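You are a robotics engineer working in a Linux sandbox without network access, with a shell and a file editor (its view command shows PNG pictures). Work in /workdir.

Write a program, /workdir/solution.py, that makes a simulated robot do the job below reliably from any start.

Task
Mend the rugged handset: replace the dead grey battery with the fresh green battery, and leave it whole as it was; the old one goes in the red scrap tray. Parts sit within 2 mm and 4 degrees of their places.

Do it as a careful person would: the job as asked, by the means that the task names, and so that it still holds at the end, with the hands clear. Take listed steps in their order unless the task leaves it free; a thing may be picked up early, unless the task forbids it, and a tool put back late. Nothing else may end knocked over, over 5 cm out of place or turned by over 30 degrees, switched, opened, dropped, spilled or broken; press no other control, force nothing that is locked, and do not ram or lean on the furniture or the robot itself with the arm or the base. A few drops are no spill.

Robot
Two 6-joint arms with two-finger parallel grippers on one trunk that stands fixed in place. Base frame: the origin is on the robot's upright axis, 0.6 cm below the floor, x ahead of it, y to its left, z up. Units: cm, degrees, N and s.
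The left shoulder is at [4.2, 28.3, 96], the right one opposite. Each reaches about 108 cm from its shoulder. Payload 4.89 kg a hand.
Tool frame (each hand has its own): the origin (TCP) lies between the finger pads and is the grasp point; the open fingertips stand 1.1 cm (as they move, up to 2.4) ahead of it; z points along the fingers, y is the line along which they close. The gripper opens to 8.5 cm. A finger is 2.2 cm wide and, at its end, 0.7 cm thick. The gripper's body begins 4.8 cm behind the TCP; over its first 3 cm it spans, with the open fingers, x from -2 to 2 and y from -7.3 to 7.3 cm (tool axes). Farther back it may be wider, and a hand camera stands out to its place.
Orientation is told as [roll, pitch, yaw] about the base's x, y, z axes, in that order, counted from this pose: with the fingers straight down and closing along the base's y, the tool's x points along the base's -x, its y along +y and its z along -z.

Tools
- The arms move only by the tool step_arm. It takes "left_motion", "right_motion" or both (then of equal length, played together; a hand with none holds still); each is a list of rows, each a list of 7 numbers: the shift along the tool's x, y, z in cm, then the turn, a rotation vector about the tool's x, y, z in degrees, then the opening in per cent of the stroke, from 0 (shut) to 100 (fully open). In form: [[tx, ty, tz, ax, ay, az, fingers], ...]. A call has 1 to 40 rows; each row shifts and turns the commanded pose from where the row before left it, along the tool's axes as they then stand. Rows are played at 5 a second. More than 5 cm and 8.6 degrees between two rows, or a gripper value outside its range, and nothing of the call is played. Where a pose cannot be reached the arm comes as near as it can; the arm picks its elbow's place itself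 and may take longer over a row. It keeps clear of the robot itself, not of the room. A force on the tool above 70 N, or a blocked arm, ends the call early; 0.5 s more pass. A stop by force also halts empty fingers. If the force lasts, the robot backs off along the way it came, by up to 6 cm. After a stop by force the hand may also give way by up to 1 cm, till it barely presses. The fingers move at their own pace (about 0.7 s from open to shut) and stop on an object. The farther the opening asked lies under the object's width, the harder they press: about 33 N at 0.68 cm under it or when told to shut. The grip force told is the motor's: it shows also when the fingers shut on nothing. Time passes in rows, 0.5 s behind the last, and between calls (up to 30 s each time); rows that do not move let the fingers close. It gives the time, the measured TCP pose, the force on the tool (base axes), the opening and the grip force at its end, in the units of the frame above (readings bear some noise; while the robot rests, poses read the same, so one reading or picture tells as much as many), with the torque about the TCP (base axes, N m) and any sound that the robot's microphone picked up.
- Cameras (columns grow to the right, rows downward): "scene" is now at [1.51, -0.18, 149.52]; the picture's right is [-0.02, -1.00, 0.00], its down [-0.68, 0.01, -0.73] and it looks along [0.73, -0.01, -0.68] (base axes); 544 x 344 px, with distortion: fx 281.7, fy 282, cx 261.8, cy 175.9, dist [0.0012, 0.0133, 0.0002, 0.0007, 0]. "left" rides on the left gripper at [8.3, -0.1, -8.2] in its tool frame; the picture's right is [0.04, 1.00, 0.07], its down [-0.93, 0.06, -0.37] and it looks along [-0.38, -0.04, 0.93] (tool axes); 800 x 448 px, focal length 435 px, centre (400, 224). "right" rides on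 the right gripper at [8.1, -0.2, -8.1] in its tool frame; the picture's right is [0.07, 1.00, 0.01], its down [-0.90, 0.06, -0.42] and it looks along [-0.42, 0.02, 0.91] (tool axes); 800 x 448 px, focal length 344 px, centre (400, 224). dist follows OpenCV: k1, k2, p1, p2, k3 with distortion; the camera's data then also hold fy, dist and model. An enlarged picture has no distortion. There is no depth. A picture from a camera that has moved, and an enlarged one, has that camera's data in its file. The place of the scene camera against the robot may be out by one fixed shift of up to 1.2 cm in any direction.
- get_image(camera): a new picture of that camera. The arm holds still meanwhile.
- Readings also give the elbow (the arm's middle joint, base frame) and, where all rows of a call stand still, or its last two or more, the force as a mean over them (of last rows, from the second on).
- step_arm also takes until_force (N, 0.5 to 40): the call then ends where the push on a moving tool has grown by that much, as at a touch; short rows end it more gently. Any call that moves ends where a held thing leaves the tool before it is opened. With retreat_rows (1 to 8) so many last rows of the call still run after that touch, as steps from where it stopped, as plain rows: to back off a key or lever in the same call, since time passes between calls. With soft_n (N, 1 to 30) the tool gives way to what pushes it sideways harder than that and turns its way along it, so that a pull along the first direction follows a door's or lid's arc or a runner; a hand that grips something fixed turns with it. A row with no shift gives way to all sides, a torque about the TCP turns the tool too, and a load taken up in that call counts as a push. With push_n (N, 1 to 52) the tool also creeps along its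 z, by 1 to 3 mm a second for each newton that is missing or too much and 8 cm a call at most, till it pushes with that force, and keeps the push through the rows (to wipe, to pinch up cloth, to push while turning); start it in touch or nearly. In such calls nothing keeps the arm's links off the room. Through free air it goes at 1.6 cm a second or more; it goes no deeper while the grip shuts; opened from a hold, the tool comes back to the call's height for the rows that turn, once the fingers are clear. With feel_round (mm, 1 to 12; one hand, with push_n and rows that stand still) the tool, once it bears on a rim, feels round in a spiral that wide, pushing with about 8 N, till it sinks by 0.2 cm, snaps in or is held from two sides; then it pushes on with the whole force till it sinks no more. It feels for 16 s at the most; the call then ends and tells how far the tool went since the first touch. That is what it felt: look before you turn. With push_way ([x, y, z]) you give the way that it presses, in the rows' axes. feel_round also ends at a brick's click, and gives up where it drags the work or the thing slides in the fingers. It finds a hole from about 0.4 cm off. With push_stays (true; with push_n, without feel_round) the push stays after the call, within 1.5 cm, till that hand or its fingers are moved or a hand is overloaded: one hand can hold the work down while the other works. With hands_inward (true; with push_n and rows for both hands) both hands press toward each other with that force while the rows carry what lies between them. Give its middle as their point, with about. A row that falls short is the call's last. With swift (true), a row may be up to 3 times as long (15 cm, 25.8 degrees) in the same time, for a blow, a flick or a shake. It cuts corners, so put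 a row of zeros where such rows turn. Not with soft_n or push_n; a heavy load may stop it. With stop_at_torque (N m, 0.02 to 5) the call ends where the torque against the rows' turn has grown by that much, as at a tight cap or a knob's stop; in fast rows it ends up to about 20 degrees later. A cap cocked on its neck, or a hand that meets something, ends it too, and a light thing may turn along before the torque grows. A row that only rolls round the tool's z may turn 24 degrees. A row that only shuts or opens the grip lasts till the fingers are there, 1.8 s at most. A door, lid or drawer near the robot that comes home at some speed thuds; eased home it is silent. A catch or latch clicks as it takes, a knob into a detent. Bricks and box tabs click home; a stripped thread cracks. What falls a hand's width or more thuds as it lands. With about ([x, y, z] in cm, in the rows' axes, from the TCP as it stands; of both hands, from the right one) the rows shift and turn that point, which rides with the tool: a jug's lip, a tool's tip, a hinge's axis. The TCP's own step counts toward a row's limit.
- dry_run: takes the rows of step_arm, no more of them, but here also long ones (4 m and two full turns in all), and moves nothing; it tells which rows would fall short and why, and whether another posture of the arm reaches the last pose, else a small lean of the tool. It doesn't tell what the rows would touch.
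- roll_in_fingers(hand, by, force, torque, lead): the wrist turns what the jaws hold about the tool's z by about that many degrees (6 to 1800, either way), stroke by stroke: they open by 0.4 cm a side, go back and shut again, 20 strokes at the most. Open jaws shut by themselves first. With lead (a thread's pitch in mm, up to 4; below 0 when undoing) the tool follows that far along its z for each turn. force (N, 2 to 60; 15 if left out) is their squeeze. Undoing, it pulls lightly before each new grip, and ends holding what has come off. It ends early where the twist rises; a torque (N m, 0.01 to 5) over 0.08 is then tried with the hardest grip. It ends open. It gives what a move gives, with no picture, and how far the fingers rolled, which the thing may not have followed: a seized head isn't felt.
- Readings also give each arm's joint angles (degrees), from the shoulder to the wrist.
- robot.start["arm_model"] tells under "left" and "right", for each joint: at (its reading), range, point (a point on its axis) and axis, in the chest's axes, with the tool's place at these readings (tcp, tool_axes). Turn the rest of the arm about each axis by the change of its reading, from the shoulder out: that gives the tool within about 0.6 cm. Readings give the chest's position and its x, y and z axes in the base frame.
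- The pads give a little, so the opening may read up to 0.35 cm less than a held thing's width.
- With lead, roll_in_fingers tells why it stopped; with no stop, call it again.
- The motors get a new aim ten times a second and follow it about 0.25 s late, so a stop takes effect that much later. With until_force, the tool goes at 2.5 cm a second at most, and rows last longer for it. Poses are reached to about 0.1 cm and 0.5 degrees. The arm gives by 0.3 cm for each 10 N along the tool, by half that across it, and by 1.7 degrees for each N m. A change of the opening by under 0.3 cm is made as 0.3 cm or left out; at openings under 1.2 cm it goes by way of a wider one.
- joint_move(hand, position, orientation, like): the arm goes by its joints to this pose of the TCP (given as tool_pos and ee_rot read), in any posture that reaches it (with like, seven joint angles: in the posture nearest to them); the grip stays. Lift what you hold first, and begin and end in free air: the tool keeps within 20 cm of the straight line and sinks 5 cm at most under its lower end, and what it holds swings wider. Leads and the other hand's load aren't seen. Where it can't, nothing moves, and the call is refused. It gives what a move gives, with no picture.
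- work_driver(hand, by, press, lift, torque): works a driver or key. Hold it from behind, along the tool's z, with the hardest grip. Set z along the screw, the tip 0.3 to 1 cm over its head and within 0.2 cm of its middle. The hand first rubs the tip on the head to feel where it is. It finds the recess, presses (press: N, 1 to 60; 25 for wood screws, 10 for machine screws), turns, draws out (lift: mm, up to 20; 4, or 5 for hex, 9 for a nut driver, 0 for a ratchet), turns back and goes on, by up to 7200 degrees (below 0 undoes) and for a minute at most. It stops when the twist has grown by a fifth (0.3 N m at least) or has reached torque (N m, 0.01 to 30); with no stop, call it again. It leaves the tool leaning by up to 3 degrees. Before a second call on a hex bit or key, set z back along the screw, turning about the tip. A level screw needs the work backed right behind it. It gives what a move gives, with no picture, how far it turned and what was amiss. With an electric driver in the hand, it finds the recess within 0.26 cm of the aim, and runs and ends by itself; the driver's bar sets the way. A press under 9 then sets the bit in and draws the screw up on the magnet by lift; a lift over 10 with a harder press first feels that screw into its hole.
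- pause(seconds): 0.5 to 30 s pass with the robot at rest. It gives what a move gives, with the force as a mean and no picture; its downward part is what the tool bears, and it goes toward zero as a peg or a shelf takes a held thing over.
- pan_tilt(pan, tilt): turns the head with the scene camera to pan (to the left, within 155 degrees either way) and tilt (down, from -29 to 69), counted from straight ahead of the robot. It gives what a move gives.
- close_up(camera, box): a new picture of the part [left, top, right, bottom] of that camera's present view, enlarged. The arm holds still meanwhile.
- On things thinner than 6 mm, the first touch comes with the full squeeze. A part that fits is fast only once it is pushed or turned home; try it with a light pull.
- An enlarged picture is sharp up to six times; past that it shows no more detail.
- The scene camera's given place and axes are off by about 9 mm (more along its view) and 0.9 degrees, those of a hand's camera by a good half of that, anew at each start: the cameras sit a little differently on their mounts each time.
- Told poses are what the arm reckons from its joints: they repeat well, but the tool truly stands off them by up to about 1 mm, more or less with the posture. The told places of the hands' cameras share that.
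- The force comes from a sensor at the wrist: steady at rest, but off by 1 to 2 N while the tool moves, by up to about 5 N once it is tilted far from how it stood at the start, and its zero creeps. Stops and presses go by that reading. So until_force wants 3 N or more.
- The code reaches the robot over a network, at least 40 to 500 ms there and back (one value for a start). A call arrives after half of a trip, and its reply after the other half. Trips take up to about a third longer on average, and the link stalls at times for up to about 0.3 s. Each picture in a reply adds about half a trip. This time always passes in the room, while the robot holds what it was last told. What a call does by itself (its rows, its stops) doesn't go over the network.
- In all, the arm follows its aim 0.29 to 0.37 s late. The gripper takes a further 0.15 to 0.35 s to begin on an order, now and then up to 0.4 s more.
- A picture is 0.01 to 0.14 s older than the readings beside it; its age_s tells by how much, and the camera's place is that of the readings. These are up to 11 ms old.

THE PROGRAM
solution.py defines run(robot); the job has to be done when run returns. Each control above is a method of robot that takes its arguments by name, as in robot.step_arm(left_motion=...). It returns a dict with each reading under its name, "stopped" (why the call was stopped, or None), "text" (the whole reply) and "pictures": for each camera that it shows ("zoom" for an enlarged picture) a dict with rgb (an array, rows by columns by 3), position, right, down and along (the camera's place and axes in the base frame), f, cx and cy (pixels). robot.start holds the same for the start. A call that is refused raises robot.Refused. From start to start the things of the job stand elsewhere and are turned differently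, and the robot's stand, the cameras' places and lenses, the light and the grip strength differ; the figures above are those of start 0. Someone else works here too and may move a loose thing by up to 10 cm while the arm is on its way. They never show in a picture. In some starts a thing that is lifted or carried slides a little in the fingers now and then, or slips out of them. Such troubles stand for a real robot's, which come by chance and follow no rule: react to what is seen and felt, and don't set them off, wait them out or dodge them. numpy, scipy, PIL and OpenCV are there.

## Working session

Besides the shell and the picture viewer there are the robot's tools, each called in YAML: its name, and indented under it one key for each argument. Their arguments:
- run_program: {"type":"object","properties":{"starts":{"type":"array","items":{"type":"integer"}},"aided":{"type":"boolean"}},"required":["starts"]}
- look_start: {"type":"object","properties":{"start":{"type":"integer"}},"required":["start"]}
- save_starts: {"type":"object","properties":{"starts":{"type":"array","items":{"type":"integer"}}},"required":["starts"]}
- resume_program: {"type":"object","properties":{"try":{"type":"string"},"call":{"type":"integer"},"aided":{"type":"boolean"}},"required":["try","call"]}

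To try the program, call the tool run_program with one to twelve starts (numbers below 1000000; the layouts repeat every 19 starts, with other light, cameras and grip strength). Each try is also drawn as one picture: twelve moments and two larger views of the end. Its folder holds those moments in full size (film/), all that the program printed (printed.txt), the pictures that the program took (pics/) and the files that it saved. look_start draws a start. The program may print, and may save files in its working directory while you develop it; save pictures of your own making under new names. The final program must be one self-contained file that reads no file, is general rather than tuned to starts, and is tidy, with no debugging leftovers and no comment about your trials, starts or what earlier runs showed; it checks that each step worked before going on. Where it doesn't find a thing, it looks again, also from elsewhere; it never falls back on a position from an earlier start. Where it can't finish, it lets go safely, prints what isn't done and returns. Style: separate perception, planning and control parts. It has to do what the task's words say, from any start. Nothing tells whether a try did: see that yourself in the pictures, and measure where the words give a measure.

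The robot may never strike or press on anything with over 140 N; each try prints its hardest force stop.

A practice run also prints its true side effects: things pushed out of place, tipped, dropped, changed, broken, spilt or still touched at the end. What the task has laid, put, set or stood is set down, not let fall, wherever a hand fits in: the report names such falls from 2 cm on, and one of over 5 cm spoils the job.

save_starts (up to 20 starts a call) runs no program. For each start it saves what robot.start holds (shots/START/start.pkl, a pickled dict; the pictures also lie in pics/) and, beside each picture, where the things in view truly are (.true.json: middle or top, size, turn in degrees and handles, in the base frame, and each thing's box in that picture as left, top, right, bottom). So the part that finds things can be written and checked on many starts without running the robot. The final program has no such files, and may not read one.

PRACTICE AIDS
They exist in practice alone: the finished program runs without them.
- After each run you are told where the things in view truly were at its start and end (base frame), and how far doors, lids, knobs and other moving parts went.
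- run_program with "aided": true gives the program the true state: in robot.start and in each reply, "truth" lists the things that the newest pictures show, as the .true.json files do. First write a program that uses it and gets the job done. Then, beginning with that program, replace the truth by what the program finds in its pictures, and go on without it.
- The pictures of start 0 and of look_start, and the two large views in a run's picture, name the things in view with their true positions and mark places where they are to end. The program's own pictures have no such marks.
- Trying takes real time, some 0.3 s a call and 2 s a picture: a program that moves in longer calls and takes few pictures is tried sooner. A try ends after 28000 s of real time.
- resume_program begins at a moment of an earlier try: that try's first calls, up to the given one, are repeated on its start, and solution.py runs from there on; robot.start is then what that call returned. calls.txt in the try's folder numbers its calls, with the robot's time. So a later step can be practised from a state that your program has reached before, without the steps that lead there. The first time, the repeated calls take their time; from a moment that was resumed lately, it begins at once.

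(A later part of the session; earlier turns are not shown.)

run_program:
  starts: [4]
  aided: true

```text
start 4: the program ran to its end; ended at 44 s after 21 calls; force stops 0; side effects: none; picture: runs/010_start4/film.png
truly, at the start (base frame, cm): fresh green battery middle [51.6, -1.1, 75.1], turned 29.0 degrees; yellow battery cover middle [42.4, 5.1, 78.4], turned -89.0 degrees; cell tray top [40.4, -16.4, 75.0], turned -94.0 degrees; leaflet middle [70.6, 10.6, 88.5], turned -95.0 degrees; blue plug middle [52.5, 37.4, 75.3], turned -122.0 degrees; blue plug middle [43.7, 44.7, 75.3], turned -88.0 degrees; red scrap tray middle [40.4, -16.4, 75.9], turned -94.0 degrees; white plug middle [48.3, 52.4, 75.2], turned -89.0 degrees; blue lead middle [37.4, 39.3, 74.9]; white plug middle [48.3, 57.2, 75.2], turned -89.0 degrees
truly, at the end (base frame, cm): fresh green battery middle [51.6, -1.1, 75.1], turned 29.0 degrees; yellow battery cover middle [42.4, 5.1, 78.4], turned -89.0 degrees; cell tray top [40.4, -16.4, 75.0], turned -94.0 degrees; red scrap tray middle [40.4, -16.4, 75.9], turned -94.0 degrees; leaflet middle [70.6, 10.6, 88.5], turned -95.0 degrees; blue plug middle [52.5, 37.4, 75.3], turned -122.0 degrees; blue lead middle [37.4, 39.3, 74.9]; blue plug middle [43.7, 44.7, 75.3], turned -88.0 degrees
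Traceback (most recent call last):
  File "solution.py", line 1344, in run
    try: _run(r)
         ~~~~^^^
  File "solution.py", line 1277, in run
    job.persist(remaining[0][1])
    ~~~~~~~~~~~^^^^^^^^^^^^^^^^^
  File "solution.py", line 1167, in persist
    return step()
  File "solution.py", line 1303, in g
    t = time.process_time(); r = f(*a, **k)
                                 ~^^^^^^^^^
  File "solution.py", line 1214, in survey
    overview.align(spotted[:3, 3], home[:3, 3])
    ^^^^^^^^^^^^^^
AttributeError: 'View' object has no attribute 'align'

calls 21 time 44.0
```

```bash
cd /workdir && ls && wc -l src/*.py dev/*.py && cat tools/build.sh && cat src/00_head.py src/10_parts.py
```

```text
data
dev
pics
runs
shots
solution.py
src
start0
tmp
tools
  135 src/00_head.py
  129 src/10_parts.py
  228 src/20_perception.py
  102 src/21_survey.py
  222 src/30_planning.py
  323 src/40_control.py
  143 src/50_job.py
   33 dev/e1.py
   59 dev/e2.py
  106 dev/e3.py
   92 dev/e4.py
   58 dev/lib0.py
    3 dev/quiet.py
   65 dev/trace.py
 1698 total
#!/bin/bash
# usage: build.sh [extra dev files]
cd /workdir; cat src/*.py "$@" > solution.py; python3 -c "import ast;ast.parse(open('solution.py').read())"; wc -l solution.py
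"""Replace the battery of a rugged handset that is clamped in a vice.

The cover is pulled off and laid on the mat, the dead battery is set down in the
scrap tray, the fresh one is laid in the bay, and the cover is snapped on again.

Lengths are in cm, angles in degrees and forces in N. A pose is a 4 x 4 matrix, in
the base frame unless its name says otherwise. A part's frame lies in its middle,
with x toward its window or contacts and z out of its printed face.
"""
from collections import namedtuple
from itertools import product

import cv2
import numpy as np
from scipy.ndimage import gaussian_filter1d, maximum_filter1d
from scipy.spatial.transform import Rotation


class Setback(Exception):
    """A step went wrong in a way that a new look and a new try may mend."""


class Stuck(Exception):
    """The job cannot be finished."""


# ======================================================================================
# Geometry
# ======================================================================================

UP = np.array([0.0, 0.0, 1.0])


def rigid(rotation=np.eye(3), place=(0.0, 0.0, 0.0)):
    pose = np.eye(4)
    pose[:3, :3], pose[:3, 3] = rotation, place
    return pose


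def shift(x=0.0, y=0.0, z=0.0):
    return rigid(place=(x, y, z))


def spin(vector):
    """The rotation matrix of a rotation vector."""
    return cv2.Rodrigues(np.radians(np.asarray(vector, float)))[0]


def spin_vector(rotation):
    return Rotation.from_matrix(rotation[:3, :3]).as_rotvec(degrees=True)


def level(place, heading=0.0):
    """A pose with z up and x toward the heading."""
    return rigid(spin(UP * heading), place)


def nudged(pose, step):
    """The pose after a step (shift, then rotation vector) along its own axes."""
    return pose @ rigid(spin(step[3:6]), step[:3])


def raised(pose, height):
    return shift(z=height) @ pose


def turned(pose, vector):
    """The pose turned about its own origin by a rotation vector in base axes."""
    return rigid(spin(vector) @ pose[:3, :3], pose[:3, 3])


def inverse(pose):
    back = pose[:3, :3].T
    return rigid(back, -back @ pose[:3, 3])


def mapped(pose, points):
    return np.asarray(points, float) @ pose[:3, :3].T + pose[:3, 3]


def unit(vectors):
    return vectors / (np.linalg.norm(vectors, axis=-1, keepdims=True) + 1e-12)


def wrapped(angle):
    return (angle + 180.0) % 360.0 - 180.0


def heading_of(pose):
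    return np.degrees(np.arctan2(pose[1, 0], pose[0, 0]))


def angle_between(a, b):
    return np.degrees(np.arctan2(np.linalg.norm(np.cross(a, b)), np.dot(a, b)))


def swing(a, b):
    """The shortest rotation vector that turns direction a into b."""
    return unit(np.cross(a, b)) * angle_between(a, b)


def tilt_of(pose):
    return angle_between(pose[:3, 2], UP)


def upper_face(pose):
    """The index and the upward direction of the pose's most upright axis."""
    axis = np.abs(pose[2, :3]).argmax()
    return axis, pose[:3, axis] * np.sign(pose[2, axis])


def laid_flat(pose):
    return turned(pose, swing(upper_face(pose)[1], UP))


def distance(a, b):
    return np.linalg.norm(a[:3, 3] - b[:3, 3])


def near(a, b, length, angle):
    return distance(a, b) <= length and np.linalg.norm(spin_vector(inverse(a) @ b)) <= angle


class Box(namedtuple("Box", "pose size")):
    def points(self):
        """A lattice that fills the box, corners included."""
        ticks = [np.linspace(-side / 2, side / 2, int(side / 1.5) + 2) for side in self.size]
        return mapped(self.pose, list(product(*ticks)))

    def distances(self, points):
        """Signed distances of points from the box; below zero inside it."""
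        over = np.abs(mapped(inverse(self.pose), points)) - np.asarray(self.size) / 2
        return np.linalg.norm(np.maximum(over, 0), axis=-1) + np.minimum(over.max(axis=-1), 0)


# ======================================================================================
# The parts, at their nominal size
# ======================================================================================

Mark = namedtuple("Mark", "outline colour crisp")
Edges = namedtuple("Edges", "points tangents outward contrast weight")


def oblong(x0, x1, y0, y1, radius=0.0):
    """The outline of a rectangle with rounded corners, anticlockwise."""
    centres = [(x1 - radius, y1 - radius), (x0 + radius, y1 - radius),
               (x0 + radius, y0 + radius), (x1 - radius, y0 + radius)]
    arc = np.linspace(0, np.pi / 2, 7 if radius else 1)
    return np.array([(x + radius * np.cos(a), y + radius * np.sin(a))
                     for k, (x, y) in enumerate(centres) for a in arc + k * np.pi / 2])


def disc(x, y, radius):
    return oblong(x - radius, x + radius, y - radius, y + radius, radius)


def walk(outline, spacing):
    """Evenly spaced points of an outline, clear of its corners, and their tangents."""
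    loop = np.vstack([outline, outline[:1]])
    run = np.r_[0, np.cumsum(np.linalg.norm(np.diff(loop, axis=0), axis=1) + 1e-9)]
    stations = np.arange(spacing / 2, run[-1], spacing)
    before, points, after = (
        np.column_stack([np.interp((stations + d) % run[-1], run, side) for side in loop.T])
        for d in (-0.05, 0.0, 0.05))
    smooth = np.linalg.norm(after - before, axis=1) > 0.0975
    return points[smooth], unit(after - before)[smooth]


class Part:
    """A slab with rounded corners and marks on its top face."""

    def __init__(self, name, size, corner, colour, marks, scale):
        self.name = name
        self.size = np.array(size) * scale
        self.length, self.width, self.height = self.size
        self.colour = np.array(colour, float)
        self.marks = [m._replace(outline=np.float32(m.outline) * scale) for m in marks]
        self.outline = oblong(-self.length / 2, self.length / 2,
                              -self.width / 2, self.width / 2, corner * scale)
        self.rim = self._edges(*walk(self.outline, self.length / 36), (0, 0, 0), 0.6)
        self.print = Edges(*map(np.concatenate, zip(
            *(self._mark_edges(mark) for mark in self.marks if mark.crisp))))

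    def box(self, pose):
        return Box(pose, self.size)

    def colour_at(self, point):
        for mark in reversed(self.marks):
            if cv2.pointPolygonTest(np.float32(mark.outline), tuple(point), False) >= 0:
                return mark.colour
        return self.colour

    def _edges(self, points, tangents, contrast, weight):
        count = len(points)
        tangents = np.c_[tangents, np.zeros(count)]
        return Edges(np.c_[points, np.full(count, self.height / 2)], tangents,
                     np.cross(tangents, UP), np.broadcast_to(contrast, (count, 3)),
                     np.full(count, weight))

    def _mark_edges(self, mark):
        points, tangents = walk(mark.outline, self.length / 55)
        outward = tangents[:, ::-1] * (1, -1)
        inside, outside = (np.array([self.colour_at(p) for p in points + d * outward], float)
                           for d in (-0.03, 0.03))
        shown = (inside == mark.colour).all(axis=1) & (inside != outside).any(axis=1)
        shown &= (np.abs(points) < self.size[:2] / 2 - 0.05).all(axis=1)
        return self._edges(points[shown], tangents[shown], unit(outside - inside)[shown], 1.0)

    def drawing(self, density):
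        """The top face at so many pixels a cm; columns run along x and rows along y."""
        fine = 8
        shape = 2 * np.round((self.size[:2] / 2 - 0.15) * density - 0.5).astype(int) + 1
        canvas = np.full((shape[1] * fine, shape[0] * fine, 3), self.colour, np.float32)
        for mark in self.marks:
            pixels = (mark.outline * density + shape / 2) * fine - 0.5
            cv2.fillPoly(canvas, [np.round(pixels).astype(np.int32)], mark.colour)
        small = cv2.resize(canvas, tuple(shape), interpolation=cv2.INTER_AREA)
        return cv2.GaussianBlur(small, (0, 0), 0.6)


def make_cover(scale):
    dark = (45, 45, 45)
    marks = [Mark(oblong(x - 0.14, x + 0.14, -2.0, 2.0, 0.13), dark, True)
             for x in np.linspace(-5.2, -0.4, 7)]
    marks.append(Mark(oblong(3.7, 5.5, -0.9, 0.9), dark, True))
    return Part("cover", (13.2, 5.6, 1.2), 1.1, (205, 155, 35), marks, scale)


def make_battery(name, body, ink, blemishes, scale):
    def lettering(share, *bounds):
        return Mark(oblong(*bounds), tuple(np.add(body, share * np.subtract(ink, body))), False)

    marks = [lettering(0.65, -1.95, 0.71, 0.77, 1.45), lettering(0.4, -2.55, 1.32, 0.08, 0.33),
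             lettering(0.25, -1.97, 0.74, -0.47, -0.27), *blemishes,
             Mark([(1.4, 0.5), (1.4, -0.5), (2.2, 0.0)], ink, True),
             Mark(oblong(2.36, 2.92, -1.9, 1.9), (40, 40, 42), True)]
    marks += [Mark(oblong(2.59, 3.0, y - 0.13, y + 0.13), (165, 130, 55), True)
              for y in (0.6, 1.0, 1.4)]
    return Part(name, (6.0, 4.0, 0.95), 0.2, body, marks, scale)


def make_fresh_battery(scale):
    return make_battery("fresh battery", (50, 140, 70), (220, 220, 220), [], scale)


def make_dead_battery(scale):
    stain = (150, 105, 55)
    blemishes = [Mark(disc(-1.1, -0.9, 0.8), stain, True), Mark(disc(-1.8, -0.4, 0.6), stain, True),
                 Mark(oblong(-0.64, 1.22, -1.63, -0.75), (165, 75, 70), False)]
    return make_battery("dead battery", (140, 140, 140), (45, 45, 45), blemishes, scale)


# In the frame of the fitted cover: the middle of the battery, the height of the mat, and the
# vice with the open handset as blocks (x from, x to, half width, top).
BAY_MIDDLE = (-1.2, 0.0, -0.125)
MAT_LEVEL = -3.8
VICE_BLOCKS = [(-10.2, 10.2, 4.2, -2.8), (-8.4, 8.4, 2.4, -0.8), (8.4, 11.6, 0.8, -0.8),
               (-6.6, 6.6, 2.8, -0.6), (3.8, 5.4, 0.8, 0.6), (-6.3, -3.0, 2.5, -0.3),
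               (0.5, 6.3, 2.5, -0.3)]
COVER_AREA = 85.0
TRAY_SIZE, TRAY_WALL = np.array([9.6, 12.5, 2.5]), 0.35
BACKDROP_LEAN = 28.0
```

```bash
cd /workdir && cat src/20_perception.py src/21_survey.py
```

```text
# ======================================================================================
# Perception
# ======================================================================================

Fit = namedtuple("Fit", "pose support")
Sighted = namedtuple("Sighted", "points pixels normals weight share")

# How far a fit may stray from its guess: along the part's x, y, z and about them.
ANY_POSE = (3.0, 3.0, 3.0, 30.0, 30.0, 30.0)
LEVEL_POSE = (3.0, 3.0, 3.0, 1e-4, 1e-4, 30.0)
HELD_POSE = (1.0, 0.3, 1.0, 1.0, 10.0, 3.0)

# The support from which a fit is believed, and from which no better one is sought.
LIKELY, CERTAIN = 0.62, 0.8


def camera_pose(picture):
    axes = np.column_stack([picture[axis] for axis in ("right", "down", "along")])
    return rigid(Rotation.from_matrix(axes).as_matrix(), picture["position"])


class View:
    """A picture with the pose of its camera."""

    def __init__(self, picture, pose):
        self.rgb = np.float32(picture["rgb"])
        self.shape = np.array(self.rgb.shape[1::-1])
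        self.focal = picture["f"]
        self.centre = np.array([picture["cx"], picture["cy"]])
        self.pose = pose

    def project(self, points):
        local = mapped(inverse(self.pose), points)
        return self.centre + self.focal * local[..., :2] / np.maximum(local[..., 2:], 0.1)

    def shows(self, pixels, border=0.0):
        return ((pixels >= border) & (pixels <= self.shape - 1 - border)).all(axis=-1)

    def density(self, point):
        """Pixels a cm at that point."""
        return self.focal / max((point - self.pose[:3, 3]) @ self.pose[:3, 2], 1.0)

    def at_height(self, pixels, height):
        """Where the pixels' rays meet a level plane."""
        flat = (np.asarray(pixels, float) - self.centre) / self.focal
        rays = flat @ self.pose[:3, :2].T + self.pose[:3, 2]
        return self.pose[:3, 3] + rays * (height - self.pose[2, 3]) / np.minimum(rays[..., 2:], -0.05)

    def flattened(self, image, plane, half, density):
        """The image as it lies on a plane's x and y, `half` pixels to each side of its origin."""
        local = inverse(self.pose) @ plane @ shift(-half / density, -half / density)
        lens = np.array([[self.focal, 0, self.centre[0]], [0, self.focal, self.centre[1]], [0, 0, 1]])
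        warp = lens @ (local[:3, [0, 1, 3]] / (density, density, 1))
        return cv2.warpPerspective(image, warp, (2 * half + 1, 2 * half + 1),
                                   flags=cv2.INTER_LINEAR | cv2.WARP_INVERSE_MAP)


def tint(rgb):
    """Colour without brightness."""
    return (rgb + 4) / (rgb.sum(axis=-1, keepdims=True) + 12)


def is_green(colour):
    return tint(colour) @ (-1, 1, 0) > 0.04


def match_print(view, part, plane, radius, count=1):
    """The likeliest poses of a part that lies in a plane, by its print: [(score, pose), ...]."""
    density = 30 / part.length if part.length < 9 else 52 / part.length
    face = plane @ shift(z=part.height / 2)
    drawing = part.drawing(density)
    rows, columns = drawing.shape[:2]
    wanted = tint(drawing.mean(axis=(0, 1)))
    blurred = cv2.GaussianBlur(view.rgb, (0, 0), max(0.3, 0.4 * view.density(face[:3, 3]) / density))
    half = int((radius + part.length / 2) * density) + 1
    found = []
    for heading in np.arange(0, 360, 60 / part.length):
        turn = level((0, 0, 0), heading)
        flat = view.flattened(blurred, face @ turn, half, density)
        mean = cv2.blur(flat, (columns, rows))[rows // 2:-(rows // 2), columns // 2:-(columns // 2)]
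        score = cv2.matchTemplate(flat, drawing, cv2.TM_CCOEFF_NORMED)
        score -= np.maximum(np.abs(tint(mean) - wanted).sum(axis=2) - 0.2, 0)
        score[mean.sum(axis=2) < 20] = 0
        for _ in range(count):
            _, best, _, (u, v) = cv2.minMaxLoc(score)
            place = (np.array([u + columns // 2, v + rows // 2]) - half) / density
            found.append((best, plane @ turn @ shift(*place)))
            cv2.circle(score, (u, v), rows // 2, 0, -1)
    kept = []
    for score, pose in sorted(found, key=lambda item: -item[0]):
        if len(kept) < count and not any(near(pose, other, 2.0, 30) for _, other in kept):
            kept.append((score, pose))
    return kept


def visible_edges(part, eye):
    """The part's silhouette and print, as seen from a point of its own frame."""
    rim = part.rim
    facing = np.einsum("ij,ij->i", eye - rim.points, rim.outward) > 0
    sides = []
    for side in (1, -1):
        chosen = facing != (side * eye[2] > part.height / 2)
        ring = rim._replace(points=rim.points * (1, 1, side * (1 - 0.12 / part.height)))
        sides.append([field[chosen] for field in ring])
    if unit(eye)[2] > 0.25:
        sides.append(part.print)
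    return Edges(*map(np.concatenate, zip(*sides)))


def find_edges(view, part, pose, reach):
    """Search the picture across each edge of the part, up to `reach` to either side."""
    edges = visible_edges(part, mapped(inverse(pose), view.pose[:3, 3]))
    density = view.density(pose[:3, 3])
    span = max(reach * density, 2.0)
    shown = view.shows(view.project(mapped(pose, edges.points)), span + 2)
    if shown.sum() < 20:
        return None
    edges = Edges(*(field[shown] for field in edges))
    pixels, ahead, outside = (view.project(mapped(pose, edges.points + 0.01 * way))
                              for way in (0, edges.tangents, edges.outward))
    along = unit(ahead - pixels)
    normals = along[:, ::-1] * (1, -1)
    normals *= np.where(np.einsum("ij,ij->i", normals, outside - pixels) < 0, -1, 1)[:, None]

    steps = np.arange(-np.ceil(span) - 3, np.ceil(span) + 3.1, 0.5)
    lanes = np.linspace(-1, 1, 3) * max(1.0, 0.03 * density)
    grid = pixels[:, None] + normals[:, None] * steps[:, None]
    profile = np.mean([cv2.remap(view.rgb, np.float32(grid + along[:, None] * lane), None,
                                 cv2.INTER_LINEAR, borderMode=cv2.BORDER_REPLICATE)
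                       for lane in lanes], axis=0)
    slope = 2 * gaussian_filter1d(profile, 1.8, axis=1, order=1, mode="nearest")
    response = np.where(edges.contrast.any(axis=1)[:, None],
                        np.einsum("ijk,ik->ij", slope, edges.contrast), np.linalg.norm(slope, axis=2))
    floor = 1.2 + 0.012 * np.linalg.norm(profile, axis=2)
    peaks = (response >= np.roll(response, 1, 1)) & (response > np.roll(response, -1, 1))
    peaks &= (response > floor) & (np.abs(steps) <= span)
    merit = np.where(peaks, np.sqrt(np.abs(response)) * np.exp(-0.7 * (steps / span) ** 2), 0)
    best = np.clip(merit.argmax(axis=1), 1, len(steps) - 2)
    low, top, high = (response[np.arange(len(best)), best + d] for d in (-1, 0, 1))
    offsets = steps[best] + 0.25 * np.clip((high - low) / (2 * top - low - high + 1e-6), -1, 1)
    return Sighted(edges.points, pixels + normals * offsets[:, None], normals / density,
                   edges.weight * peaks.any(axis=1), shown.mean())


def misfit(view, sighted, pose, growth=1.0):
    """How far the part's edges lie from those found in the picture."""
    pixels = view.project(mapped(pose, sighted.points * growth))
    return np.einsum("ij,ij->i", pixels - sighted.pixels, sighted.normals)


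def solve(errors, start, weight, spread, leeway):
    """Robust Gauss-Newton steps on `errors`, with a pull toward zero set by `leeway`."""
    state = np.array(start, float)
    for _ in range(4):
        error = errors(state)
        slopes = np.column_stack([(errors(state + step) - error) / 1e-4
                                  for step in np.eye(len(state)) * 1e-4])
        trust = weight / (1 + (error / spread) ** 2) / 0.1 ** 2
        pull = 1 / np.square(leeway)
        state -= np.linalg.solve(slopes.T * trust @ slopes + np.diag(pull),
                                 slopes.T * trust @ error + pull * state)
    return state


def refine(view, part, guess, leeway):
    """Draw a guessed pose onto the picture's edges; support is the share that then lie on one."""
    step = np.zeros(6)
    for reach in (0.3, 0.2, 0.12, 0.07):
        sighted = find_edges(view, part, nudged(guess, step), reach)
        if sighted is None:
            return Fit(guess, 0.0)
        step = solve(lambda state: misfit(view, sighted, nudged(guess, state)),
                     step, sighted.weight, reach / 4, leeway)
    pose = nudged(guess, step)
    face = view.flattened(view.rgb, pose, 6, 4).reshape(-1, 3)
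    if is_green(face.mean(axis=0)) != is_green(part.colour):
        return Fit(pose, 0.0)
    close = np.abs(misfit(view, sighted, pose)) < max(0.03, 0.7 / view.density(pose[:3, 3]))
    return Fit(pose, np.mean(close & (sighted.weight > 0)) * min(1.0, 3 * sighted.share))


def best_pose(fits):
    """The pose of the best of a series of fits, or None if none is to be believed."""
    best = Fit(None, LIKELY)
    for fit in fits:
        best = max(best, fit, key=lambda item: item.support)
        if best.support > CERTAIN:
            break
    return best.pose


def locate(view, part, planes, radius):
    """The pose of a part that lies about in one of the planes, near its origin, or None."""
    def guesses():
        yield from planes
        matches = [match for plane in planes for match in match_print(view, part, plane, radius, 2)]
        yield from (pose for _, pose in sorted(matches, key=lambda match: -match[0])[:5])

    return best_pose(refine(view, part, guess, ANY_POSE) for guess in guesses())


def locate_held(view, part, guess):
    """The pose of a part that may have slid or swung between the pads."""
    slips = sorted(product((0, -0.35, 0.35, -0.8, 0.8), (0, -0.4, -0.8, 0.4), (0, -8, 8, -18, 18)),
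                   key=lambda slip: 1.5 * abs(slip[0]) + abs(slip[1]) + abs(slip[2]) / 12)
    return best_pose(refine(view, part, nudged(guess, (x, 0, z, 0, pitch, 0)), HELD_POSE)
                     for x, z, pitch in slips[:40])


def calibrate(views, part, poses):
    """From one hand's views of a level part, each with the pose that it shows there:
    the correction of the camera's mount, the part's true pose, and its size against the model."""
    pairs = [(view, find_edges(view, part, pose, 0.07)) for view, pose in zip(views, poses)]
    guess = level(poses[-1][:3, 3], heading_of(poses[-1]))

    def errors(state):
        undo, pose = inverse(nudged(np.eye(4), state[:6])), nudged(guess, state[6:12])
        return np.concatenate([misfit(view, sighted, view.pose @ undo @ inverse(view.pose) @ pose,
                                      1 + state[12]) for view, sighted in pairs])

    leeway = (0.2, 0.2, 0.2, 0.2, 0.2, 0.2, *LEVEL_POSE, 0.1)
    weight = np.concatenate([sighted.weight for _, sighted in pairs])
    state = np.zeros(13)
    for spread in (5.0, 0.3, 0.05):
        state = solve(errors, state, weight, spread, leeway)
    return nudged(np.eye(4), state[:6]), nudged(guess, state[6:12]), 1 + state[12]


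def depth_planes(view, place, spread):
    """Level planes along the line of sight through a place of uncertain distance."""
    sight = place - view.pose[:3, 3]
    return [level(place + sight * share) for share in np.arange(-spread, spread + 0.01, 0.08)]


def coloured(view, hue, spread, saturation):
    hues, saturations, values = cv2.split(
        cv2.cvtColor(cv2.GaussianBlur(view.rgb, (0, 0), 0.8), cv2.COLOR_RGB2HSV))
    return np.uint8((np.abs(wrapped(hues - hue)) < spread) & (saturations > saturation) & (values > 20))


def green(view):
    return coloured(view, 150, 45, 0.25)


def red(view):
    return coloured(view, 356, 24, 0.47)


def cleaned(mask, gap, speck):
    """The mask with narrow gaps filled and thin things wiped away."""
    mask = cv2.morphologyEx(np.uint8(mask), cv2.MORPH_CLOSE, np.ones((gap | 1,) * 2, np.uint8))
    return cv2.morphologyEx(mask, cv2.MORPH_OPEN, np.ones((speck | 1,) * 2, np.uint8))


def cover_candidates(view):
    """Where the cover would be if it were one of the yellow patches amid green, likeliest first."""
    greenery = green(view)
    _, _, stats, centres = cv2.connectedComponentsWithStats(cleaned(coloured(view, 48, 22, 0.45), 3, 1))
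    found = []
    for area, centre in zip(stats[1:, cv2.CC_STAT_AREA], centres[1:]):
        side = int(4 * np.sqrt(area))
        share = cv2.getRectSubPix(greenery, (side, side), tuple(centre)).mean()
        ray = view.pose[:3, :3] @ np.r_[(centre - view.centre) / view.focal, 1]
        depth = view.focal * np.sqrt(COVER_AREA * max(-ray[2], 0) / area)
        if share > 0.25 and 40 < depth < 170:
            found.append((share, view.pose[:3, 3] + ray * depth))
    return [place for _, place in sorted(found, key=lambda item: -item[0])]


def locate_tray(view, mat_height):
    """The pose of the scrap tray's middle, with x along its short side, or None."""
    outlines, _ = cv2.findContours(cleaned(red(view), 5, 3), cv2.RETR_EXTERNAL, cv2.CHAIN_APPROX_SIMPLE)
    for hull in sorted(map(cv2.convexHull, outlines), key=cv2.contourArea, reverse=True)[:4]:
        area, footprint = cv2.intersectConvexConvex(*(
            np.float32(view.at_height(hull[:, 0], mat_height + z)[:, :2]) for z in (0, TRAY_SIZE[2])))
        if area < 25:
            continue
        centre, sides, heading = cv2.minAreaRect(footprint)
        unseen = TRAY_SIZE[:2] - sorted(sides)
        if unseen.min() < -3:
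            continue
        # What is not seen of it lies beyond the picture's border or behind the fingers.
        seen = level((*centre, mat_height + TRAY_SIZE[2] / 2), heading + 90 * (sides[0] > sides[1]))
        return max((seen @ shift(*np.maximum(unseen - 0.3, 0) * way) for way in product((-0.5, 0.5), repeat=2)),
                   key=lambda pose: np.linalg.norm(view.project(pose[:3, 3]) / view.shape - (0.5, 0.35)))
    return None


class Mat:
    """The work mat and what stands behind it, on a plane whose origin lies under the handset
    and whose y points away from the robot."""

    DENSITY, HALF = 2, 100

    def __init__(self, view, plane):
        self.plane, self.height = plane, plane[2, 3]
        self.ticks = np.arange(-self.HALF, self.HALF + 1) / self.DENSITY
        self.cells = np.dstack(np.meshgrid(self.ticks, self.ticks, 0))
        rgb, greenery, colourful = (view.flattened(image, plane, self.HALF, self.DENSITY) for image in (
            cv2.GaussianBlur(view.rgb, (0, 0), 1.0), green(view), coloured(view, 0, 180, 0.25)))

        nearby = (np.linalg.norm(self.cells, axis=2) < 16) & (greenery > 0)
        alike = np.abs(tint(rgb) - np.median(tint(rgb[nearby]), axis=0)).sum(axis=2) < 0.15
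        _, patches = cv2.connectedComponents(cleaned(alike & greenery, 3, 3))
        bare = np.uint8(np.isin(patches, patches[nearby]) & (patches > 0))
        self.margins = cv2.distanceTransform(bare, cv2.DIST_L2, 5) / self.DENSITY

        shade = rgb.max(axis=2)
        shade /= np.median(shade[(cv2.dilate(bare, np.ones((9, 9))) > 0) & (bare == 0)])
        flat = cv2.dilate(greenery | (colourful & (shade > 0.6)), np.ones((6, 5))) > 0
        busy = cv2.morphologyEx(shade, cv2.MORPH_GRADIENT, np.ones((3, 1))) > 0.09
        tall = (busy | (shade < 0.6) | (shade > 1.3)) & ~flat
        self.tall = cv2.dilate(np.uint8(tall), np.ones((1, 9))) > 0

    def margin(self, points):
        """How much bare mat there is round the points."""
        cells = np.round(mapped(inverse(self.plane), points)[:, :2] * self.DENSITY) + self.HALF
        columns, rows = np.clip(cells, 0, 2 * self.HALF).astype(int).T
        return self.margins[rows, columns].min()

    def bare_places(self):
        return mapped(self.plane, self.cells[::3, ::3][self.margins[::3, ::3] > 3])

    def backdrop(self):
        """Leaning boxes that stand for the leaflet and whatever else is behind the handset."""
        ends = (self.tall & (self.cells[..., 1] > 6)) | (self.cells[..., 1] > 22)
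        return [Box(nudged(self.plane, (x, y - 0.5, 0, -BACKDROP_LEAN, 0, 0)) @ shift(0, 10, 17), (3, 20, 34))
                for x, y in zip(self.ticks[::6], self.ticks[ends.argmax(axis=0)][::6])]
```

```bash
cd /workdir && cat src/30_planning.py src/50_job.py dev/trace.py
```

```text
# ======================================================================================
# Planning
# ======================================================================================

# From a part's frame to that of a tool above it, with the camera over the part's +x end.
FLIP = rigid(np.diag([1.0, -1.0, -1.0]))
STROKE = 8.5
FINGER_PLAY = 1.0     # how much wider than a part the fingers open
TIP_GAP = 0.1         # how far above a part's foot the gripping fingertips end
HEADROOM = 1.2        # kept between all that moves and all that it passes

# `hold` is the part's pose in the tool's frame. Only a square grasp suits the handset.
Grasp = namedtuple("Grasp", "hold width square")
Posture = namedtuple("Posture", "stretch roll")


def tip_reach(opening):
    """How far the fingertips stand ahead of the TCP."""
    return np.interp(opening, (0.0, 2.0, 3.5, 4.5, 5.5, 6.5, 7.5, 8.5),
                     (2.40, 2.43, 2.31, 2.18, 2.00, 1.77, 1.48, 1.10))


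def hand_points(opening):
    """Points on the fingers, the gripper's body and the camera, in the tool's frame."""
    profile = [(0, 0), (0.8, 0), (0.8, 0.9), (0.9, 1.8), (1.6, 2.6), (2.5, 4.0), (3.1, 5.5), (3.1, 7.0)]
    fingers = [(x, side * (opening / 2 + out), tip_reach(opening) - back)
               for x, side, (out, back) in product((-1.2, 0, 1.2), (-1, 1), profile)]
    return np.array([*fingers, *product((-2, 2), (-7.3, 7.3), (-5.5, -9)),
                     *product((-4.5, 4.5), (-4.5, 0, 4.5), (-8, -16)),
                     *product((6, 10.5), (-2.3, 0, 2.3), (-7, -11))])


def backed_off(tool, length):
    """The tool drawn back so that its camera still looks at what was between the fingers."""
    return tool @ shift(-min(0.2 * length, 1.5), 0, -length)


def viewpoint(place, heading, height):
    """The pose of a tool, `height` over a place, whose camera looks at it."""
    return level(place, heading) @ shift(0.42 * height - 4.8, 0, height) @ FLIP


class Reach:
    """What one arm can do with its elbow up."""

    WRIST_TO_TCP, WRIST_LINK, SIDESTEP = 24.2, 10.0, 13.4
    MAX_STRETCH, MAX_ROLL = 80.5, 168.0

    def __init__(self, start, side):
        self.shoulder = np.add(start["chest position"], start["arm_model"][side]["point"][0])
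        self.sidestep = self.SIDESTEP * np.sign(self.shoulder[1])

    def posture(self, tool):
        """The span of upper arm and forearm, and the angle of the last joint."""
        wrist = mapped(tool, (0, 0, -self.WRIST_TO_TCP)) - self.shoulder
        bearing = np.arctan2(wrist[1], wrist[0]) + np.arcsin(self.sidestep / max(np.hypot(*wrist[:2]), 14))
        sideways = np.array([-np.sin(bearing), np.cos(bearing), 0])
        link = unit(np.cross(tool[:3, 2], sideways))
        return Posture(np.linalg.norm(wrist + self.sidestep * sideways - self.WRIST_LINK * link),
                       np.degrees(np.arctan2(-link @ tool[:3, 1], -link @ tool[:3, 0])))

    def covers(self, tool):
        """Whether the arm can work at that pose, and look at it from farther back."""
        postures = self.posture(tool), self.posture(backed_off(tool, 8))
        return all(p.stretch < self.MAX_STRETCH and abs(p.roll) < self.MAX_ROLL for p in postures)

    def outward(self, pose):
        return unit((pose[:3, 3] - self.shoulder) * (1, 1, 0))

    def drawn_in(self, tool):
        """The pose moved toward the shoulder until the arm is long enough for it."""
        for _ in range(60):
            if self.posture(tool).stretch < self.MAX_STRETCH:
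                break
            tool = shift(*-self.outward(tool)) @ tool
        return tool

    def blend(self, start, goal):
        """Poses along a straight way that turn in the direction that the wrist allows."""
        roll = UP * (self.posture(start).roll - self.posture(goal).roll)
        rest = spin_vector(start[:3, :3].T @ goal[:3, :3] @ spin(-roll))
        count = int(max(distance(start, goal) / 3, np.linalg.norm(roll + rest) / 8)) + 2
        return [rigid(start[:3, :3] @ spin(rest * t) @ spin(roll * t), (start + (goal - start) * t)[:3, 3])
                for t in np.linspace(0, 1, count)]

    def strain(self, bench):
        """How ill the arm suits the work on this bench."""
        tools = [raised(pose, 2) @ FLIP for pose in bench.places.values()]
        misses = 100 * (not self.covers(tools[0])) + 20 * sum(not self.covers(tool) for tool in tools)
        if bench.tray is not None:
            tools.append(bench.tray @ FLIP)
        return misses + max(abs(self.posture(tool).stretch - 50) for tool in tools)


class Bench:
    """What is known of the things on the bench, and the ways and places that are free."""

    def __init__(self, overview, home, scale):
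        self.home = home
        self.cover, self.dead, self.fresh = (
            make(scale) for make in (make_cover, make_dead_battery, make_fresh_battery))
        self.vice = [Box(home @ shift(scale * (x0 + x1) / 2, 0, scale * (top + MAT_LEVEL) / 2),
                         scale * np.array([x1 - x0, 2 * half, top - MAT_LEVEL]))
                     for x0, x1, half, top in VICE_BLOCKS]
        facing_robot = home[:2, 1] @ home[:2, 3] < 0
        self.mat = Mat(overview, home @ level((0, 0, MAT_LEVEL * scale), 180 * facing_robot))
        self.backdrop = self.mat.backdrop()
        self.front = heading_of(self.mat.plane) - 90
        self.tray = locate_tray(overview, self.mat.height)
        self.places = {self.cover: home, self.dead: home @ shift(*np.multiply(BAY_MIDDLE, scale))}
        (score, pose), = match_print(overview, self.fresh, raised(self.mat.plane, self.fresh.height / 2), 42)
        if score > 0.7:
            self.places[self.fresh] = pose
        self.shunned = []

    def tray_boxes(self):
        """The tray's floor and its four walls."""
        if self.tray is None:
            return []
        faces = np.array([(0, 0, -1), (1, 0, 0), (-1, 0, 0), (0, 1, 0), (0, -1, 0)])
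        return [Box(self.tray @ shift(*face * (TRAY_SIZE - TRAY_WALL) / 2),
                    np.where(face, TRAY_WALL, TRAY_SIZE)) for face in faces]

    def in_tray(self, part):
        return Box(self.tray, TRAY_SIZE + (0, 0, 0.4)).distances(part.box(self.places[part]).points()).max() < 0

    def obstacles(self, but=None):
        parts = [part.box(pose) for part, pose in self.places.items() if part is not but]
        return self.vice + self.backdrop + self.tray_boxes() + parts

    def clearance(self, points, but=None):
        """The least distance of each set of points from the things that stand on the bench."""
        return np.min([box.distances(points).min(axis=-1) for box in self.obstacles(but)], axis=0)

    def route(self, poses, body, load=None):
        """The poses raised just enough for the body's points to pass over everything."""
        lifts = np.arange(0, 10, 0.25)
        heights = []
        for pose in poses:
            points = mapped(pose, body) + lifts[:, None, None] * UP
            free = self.clearance(points, load) > HEADROOM
            free &= points[..., 2].min(axis=1) > self.mat.height + HEADROOM + 0.5
            heights.append(pose[2, 3] + lifts[free].min(initial=lifts[-1]))
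        return [raised(pose, height - pose[2, 3]) for pose, height in zip(poses, maximum_filter1d(heights, 3))]


def grasp_options(part, pose):
    """Ways to take a part from above: [(cost, grasp), ...]."""
    upright, normal = upper_face(pose)
    options = []
    for along, way, lean, offset, depth in product(
            {0, 1, 2} - {upright}, (1, -1), (0, 15, -15, 28, -28, 40, -40), (0, 0.25, -0.25), (1, 0.65)):
        width = part.size[3 - upright - along]
        if width + FINGER_PLAY > STROKE:
            continue
        x = way * pose[:3, along]
        drop = min(part.size[upright], 2.0) * depth - TIP_GAP - 1.1 * abs(np.sin(np.radians(lean)))
        tips = nudged(rigid(np.column_stack([x, np.cross(normal, x), normal]), pose[:3, 3]),
                      (offset * part.size[along], 0, part.size[upright] / 2 - drop, 0, lean, 0))
        cost = 3 * along + (way < 0) + abs(lean) / 6 + 8 * abs(offset) + 15 * (1 - depth)
        square = cost == 0 and tilt_of(pose) < 45
        options.append((cost, Grasp(inverse(tips @ FLIP @ shift(z=-tip_reach(width))) @ pose, width, square)))
    return sorted(options, key=lambda option: option[0])


def plan_grasp(bench, reach, part):
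    """The plainest grasp that the arm reaches and that leaves room for the hand."""
    pose = bench.places[part]
    best, least = None, np.inf
    for cost, grasp in grasp_options(part, pose):
        tool = pose @ inverse(grasp.hold)
        if cost < least and reach.covers(tool):
            points = np.concatenate([mapped(tool @ shift(z=-back), hand_points(grasp.width + FINGER_PLAY))
                                     for back in (0.1, 1.3, 2.5)])
            room = min(bench.clearance(points, part), points[:, 2].min() - bench.mat.height)
            cost += 60 * max(-room, 0) + 10 * (room < 0)
            if cost < least:
                best, least = grasp, cost
    if best is None:
        raise Stuck(f"the {part.name} is out of reach")
    return best


def plan_spot(bench, reach, part, grasp, now):
    """A pose on the bare mat for a held part, from which it can be taken with a square grasp."""
    flat = laid_flat(now)
    aligned = turned(flat, UP * (heading_of(bench.home) - heading_of(flat)))
    rest = UP * part.size[upper_face(flat)[0]] / 2
    lane = np.linspace(bench.places[bench.fresh][:3, 3], bench.home[:3, 3], 12)

    def cost(option):
        place, turn = option
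        in_lane = part is not bench.fresh and np.linalg.norm(lane - place, axis=1).min() < 10
        return (np.linalg.norm(place - now[:3, 3]) + 0.3 * np.linalg.norm(place - bench.home[:3, 3])
                + abs(turn) / 5 + 8 * in_lane + 2 * max(32 - place[0], 0))

    options = sorted(product(bench.mat.bare_places(), (0, 40, -40, 90, -90, 140, -140)), key=cost)
    body = np.concatenate([part.box(grasp.hold).points(), hand_points(grasp.width + FINGER_PLAY)])
    for room, (place, turn) in product((2.5, 0.8), options):
        spot = turned(rigid(aligned[:3, :3], place + rest), UP * turn)
        tool = spot @ inverse(grasp.hold)
        if (bench.mat.margin(part.box(spot).points()) > room
                and all(distance(spot, other) > part.length for other in bench.shunned)
                and reach.covers(tool) and reach.covers(level(place + 3 * UP, heading_of(spot)) @ FLIP)
                and bench.clearance(mapped(tool, body), part) > room):
            return spot
    raise Stuck(f"there is no free place for the {part.name}")


def plan_tray_spot(bench, reach, part, grasp, now):
    """A pose on the tray's floor for a held part; it leans only where the arm is too short."""
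    flat = laid_flat(now)
    turn = wrapped(2 * (heading_of(bench.tray) - heading_of(flat @ inverse(grasp.hold)))) / 2
    for lean, half_turn in product(range(0, 36, 4), (0, 180)):
        spot = turned(rigid(flat[:3, :3], bench.tray[:3, 3]), UP * (turn + half_turn))
        spot = turned(spot, np.cross(reach.outward(spot), UP) * lean)
        spot = raised(spot, bench.mat.height + TRAY_WALL - part.box(spot).points()[:, 2].min())
        if reach.covers(spot @ inverse(grasp.hold)):
            return spot
    raise Stuck("the scrap tray is out of reach")


# ======================================================================================
# The job
# ======================================================================================

class Job:
    """The steps of the repair. Each looks first, so that it may be tried again after a setback."""

    ATTEMPTS = 8

    def __init__(self, robot):
        self.head = Head(robot)
        self.arms = [Arm(robot, side) for side in ("left", "right")]
        self.setbacks = (Setback, robot.Refused)
        self.bench = self.hand = self.bay = None

    def steps(self):
        return [("find the handset, the fresh battery and the scrap tray", self.survey),
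                ("take the cover off", self.remove_cover),
                ("put the dead battery in the scrap tray", self.scrap_dead_battery),
                ("lay the fresh battery in the handset", self.fit_fresh_battery),
                ("put the cover back on", self.refit_cover)]

    def persist(self, step):
        for attempt in range(self.ATTEMPTS):
            try:
                if attempt and self.hand:
                    self.hand.recover()
                return step()
            except self.setbacks as setback:
                print(f"Setback: {setback}")
        raise Stuck("too many setbacks")

    def spot_handset(self):
        """The scene camera's overview of the bench, and the cover's pose if it had nominal size."""
        cover = make_cover(1.0)
        for view in self.head.views():
            for place in cover_candidates(view)[:4]:
                zoom = self.head.close_up(view, place, 16)
                pose = locate(zoom, cover, depth_planes(zoom, place, 0.24), 4)
                if pose is not None and tilt_of(pose) < 15:
                    return self.head.close_up(view, pose[:3, 3], 50), laid_flat(pose)
        raise Stuck("the handset is nowhere to be seen")

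    @staticmethod
    def measure_handset(arm, rough):
        """Calibrate the hand's camera on the fitted cover; returns the cover's pose and scale."""
        cover, pose, own = rough.cover, rough.home, heading_of(rough.home)
        side = np.sign(wrapped(own - rough.front))
        views, poses = [], []
        for heading, height in ((rough.front, 25), (rough.front - 60 * side, 10),
                                (rough.front + 20 * side, 9), (own, 16), (own, 8)):
            arm.sweep_to(viewpoint(pose[:3, 3], heading, height))
            view = arm.view()
            pose = locate(view, cover, [pose, *depth_planes(view, pose[:3, 3], 0.16 if views else 0.32)],
                          4 if views else 10)
            if pose is None:
                raise Setback("the hand's camera did not find the cover")
            views.append(view)
            poses.append(pose)
        correction, home, scale = calibrate(views, cover, poses)
        cover = make_cover(scale)
        rise = arm.touch_top(cover, home, 2.1) - cover.height / 2 - home[2, 3]
        arm.mount = arm.mount @ inverse(view.pose) @ raised(view.pose, rise) @ correction
        arm.move(raised(arm.pose, 2))
        return raised(home, rise), scale

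    def survey(self):
        for arm in self.arms:
            arm.park()
            arm.grip(STROKE)
        overview, spotted = self.spot_handset()
        rough = Bench(overview, spotted, 1.0)
        arm = min(self.arms, key=lambda candidate: candidate.reach.strain(rough))
        home, scale = self.measure_handset(arm, rough)
        overview.align(spotted[:3, 3], home[:3, 3])
        self.bench = Bench(overview, home, scale)
        self.hand = Hand(arm, self.bench)
        if self.bench.fresh not in self.bench.places:
            self.hand.search(self.bench.fresh)
        if self.bench.tray is None:
            self.hand.search_tray()

    def remove_cover(self):
        bench, hand = self.bench, self.hand
        if bench.places[bench.cover][2, 3] < bench.mat.height + bench.cover.height:
            return
        hand.pick(bench.cover)
        hand.pull_loose()
        hand.lay_aside()

    def scrap_dead_battery(self):
        bench, hand = self.bench, self.hand
        if bench.tray is None:
            hand.search_tray()
        if bench.in_tray(bench.dead):
            return
        grasp = hand.approach(bench.dead)
        if self.bay is None:
            self.bay = laid_flat(bench.places[bench.dead])
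        hand.take(bench.dead, grasp)
        hand.lay_in_tray()
        if not bench.in_tray(bench.dead):
            raise Setback("the dead battery does not lie in the scrap tray")

    def fit_fresh_battery(self):
        bench, hand = self.bench, self.hand
        hand.pick_square(bench.fresh)
        hand.insert(self.bay, 0.15)
        if not near(bench.places[bench.fresh], self.bay, 0.25, 2.5):
            raise Setback("the fresh battery does not lie flat in its bay")

    def refit_cover(self):
        bench, hand = self.bench, self.hand
        hand.pick_square(bench.cover)
        hand.insert(bench.home, 0.28)
        hand.press_home(bench.cover, bench.home)
        if not near(bench.places[bench.cover], bench.home, 0.2, 2.5):
            raise Setback("the cover does not sit as it did")

    def leave(self):
        """Set down what is still held, and lift the hand clear of the bench."""
        hand = self.hand
        try:
            if hand and hand.holding():
                hand.arm.feel(raised(hand.arm.pose, -15), 0.3)
                hand.let_go()
            for arm in [hand.arm] if hand else self.arms:
                arm.park()
        except self.setbacks as setback:
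            print(f"The hand did not get all the way back: {setback}")


def run(robot):
    job = Job(robot)
    remaining = job.steps()
    try:
        while remaining:
            job.persist(remaining[0][1])
            remaining.pop(0)
        print("Done: the handset is whole with the fresh battery, and the dead one is in the tray.")
    except Stuck as reason:
        print(f"Stopped: {reason}. Not done: {'; '.join(name for name, _ in remaining)}.")
    job.leave()


# ---- development wrapper
import builtins, time, traceback, pickle
np.set_printoptions(precision=2, suppress=True, linewidth=200)
_LOG = open('debug.txt', 'w')
def dbg(*a): builtins.print(*a, file=_LOG, flush=True)
def print(*a): builtins.print(*a); dbg('PRINT', *a)
def _fmt(x):
    if isinstance(x, np.ndarray) and x.shape == (4, 4): return '<%s h%.1f t%.1f>' % (x[:3, 3], heading_of(x), tilt_of(x))
    if isinstance(x, Part): return x.name
    if isinstance(x, Grasp): return 'Grasp(%s w%.2f %s)' % (_fmt(x.hold), x.width, x.square)
    if isinstance(x, (float, np.floating)): return '%.3f' % x
    if isinstance(x, tuple): return '(' + ', '.join(map(_fmt, x)) + ')'
    if isinstance(x, (int, bool, str, np.bool_)) or x is None: return str(x)
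    return '.'
def _wrap(owner, name, before=True):
    f = getattr(owner, name) if owner else globals()[name]
    def g(*a, **k):
        if before: dbg('>', name, *[s for s in map(_fmt, a) if s != '.'])
        t = time.process_time(); r = f(*a, **k)
        if r is not None or not before: dbg('  <', name, _fmt(r), 'cpu %.1f' % (time.process_time() - t))
        return r
    if owner: setattr(owner, name, g)
    else: globals()[name] = g
for _n in 'search search_tray confirm approach take pull_loose lower let_go lay_aside lay_in_tray insert press_home recover turn_over'.split():
    if hasattr(Hand, _n): _wrap(Hand, _n)
for _n in 'survey remove_cover scrap_dead_battery fit_fresh_battery refit_cover leave'.split(): _wrap(Job, _n)
_wrap(Arm, 'touch_top'); _wrap(Reach, 'strain', False)
for _n in 'locate_tray plan_grasp plan_spot plan_tray_spot calibrate'.split(): _wrap(None, _n, False)
_best = best_pose
def best_pose(fits):
    seen = []
    def it():
        for f in fits: seen.append(f.support); yield f
    r = _best(it()); dbg('  fit', _fmt(r), 'support %.2f of %d' % (max(seen, default=0), len(seen))); return r
class _Robot:
    hook = None
    def __init__(s, r): s.r = r; s.start = r.start; s.Refused = r.Refused; s.n = 0; s.known = {}; s.time = 0
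    def __getattr__(s, name):
        def call(**k):
            r = getattr(s.r, name)(**k); s.n += 1
            if name == 'step_arm':
                h = 'left' if 'left_motion' in k else 'right'; s.time = r['time']
                extra = [x[:110] for x in r['text'].split('\n') if not x.startswith(('time', 'left_', 'right_', 'chest', 'head', 'left joints', 'right joints'))]
                dbg('   #%d %.1f' % (s.n, r['time']), h[0], len(k[h + '_motion']), 'feel' if 'until_force' in k else '', r[h + '_tool_pos'], r[h + '_ee_rot'], 'F', r[h + '_force'], 'w', r[h + '_gripper_width'], 'j7', r[h + '_joint angles'][6], *extra)
            else: dbg('   #%d' % s.n, name, k.get('camera', k))
            for t in r.get('truth') or []:
                if 'batter' in t['name'] or 'scrap' in t['name']:
                    v = (t['centre'], t['yaw'], t['tilt'])
                    if s.known.get(t['name']) != v: s.known[t['name']] = v; dbg('          TRUE', t['name'], *v)
            return r
        return call
_view = Arm.view
_VIEWS = {}
def _v(self):
    v = _view(self); _VIEWS[self.robot.n] = (v.pose, self.pose, v.focal); return v
Arm.view = _v
_run = run
def run(robot):
    r = _Robot(robot)
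    try: _run(r)
    except Exception: print(traceback.format_exc())
    pickle.dump(_VIEWS, open('views.pkl', 'wb'))
    print('calls', r.n, 'time', r.time)
```

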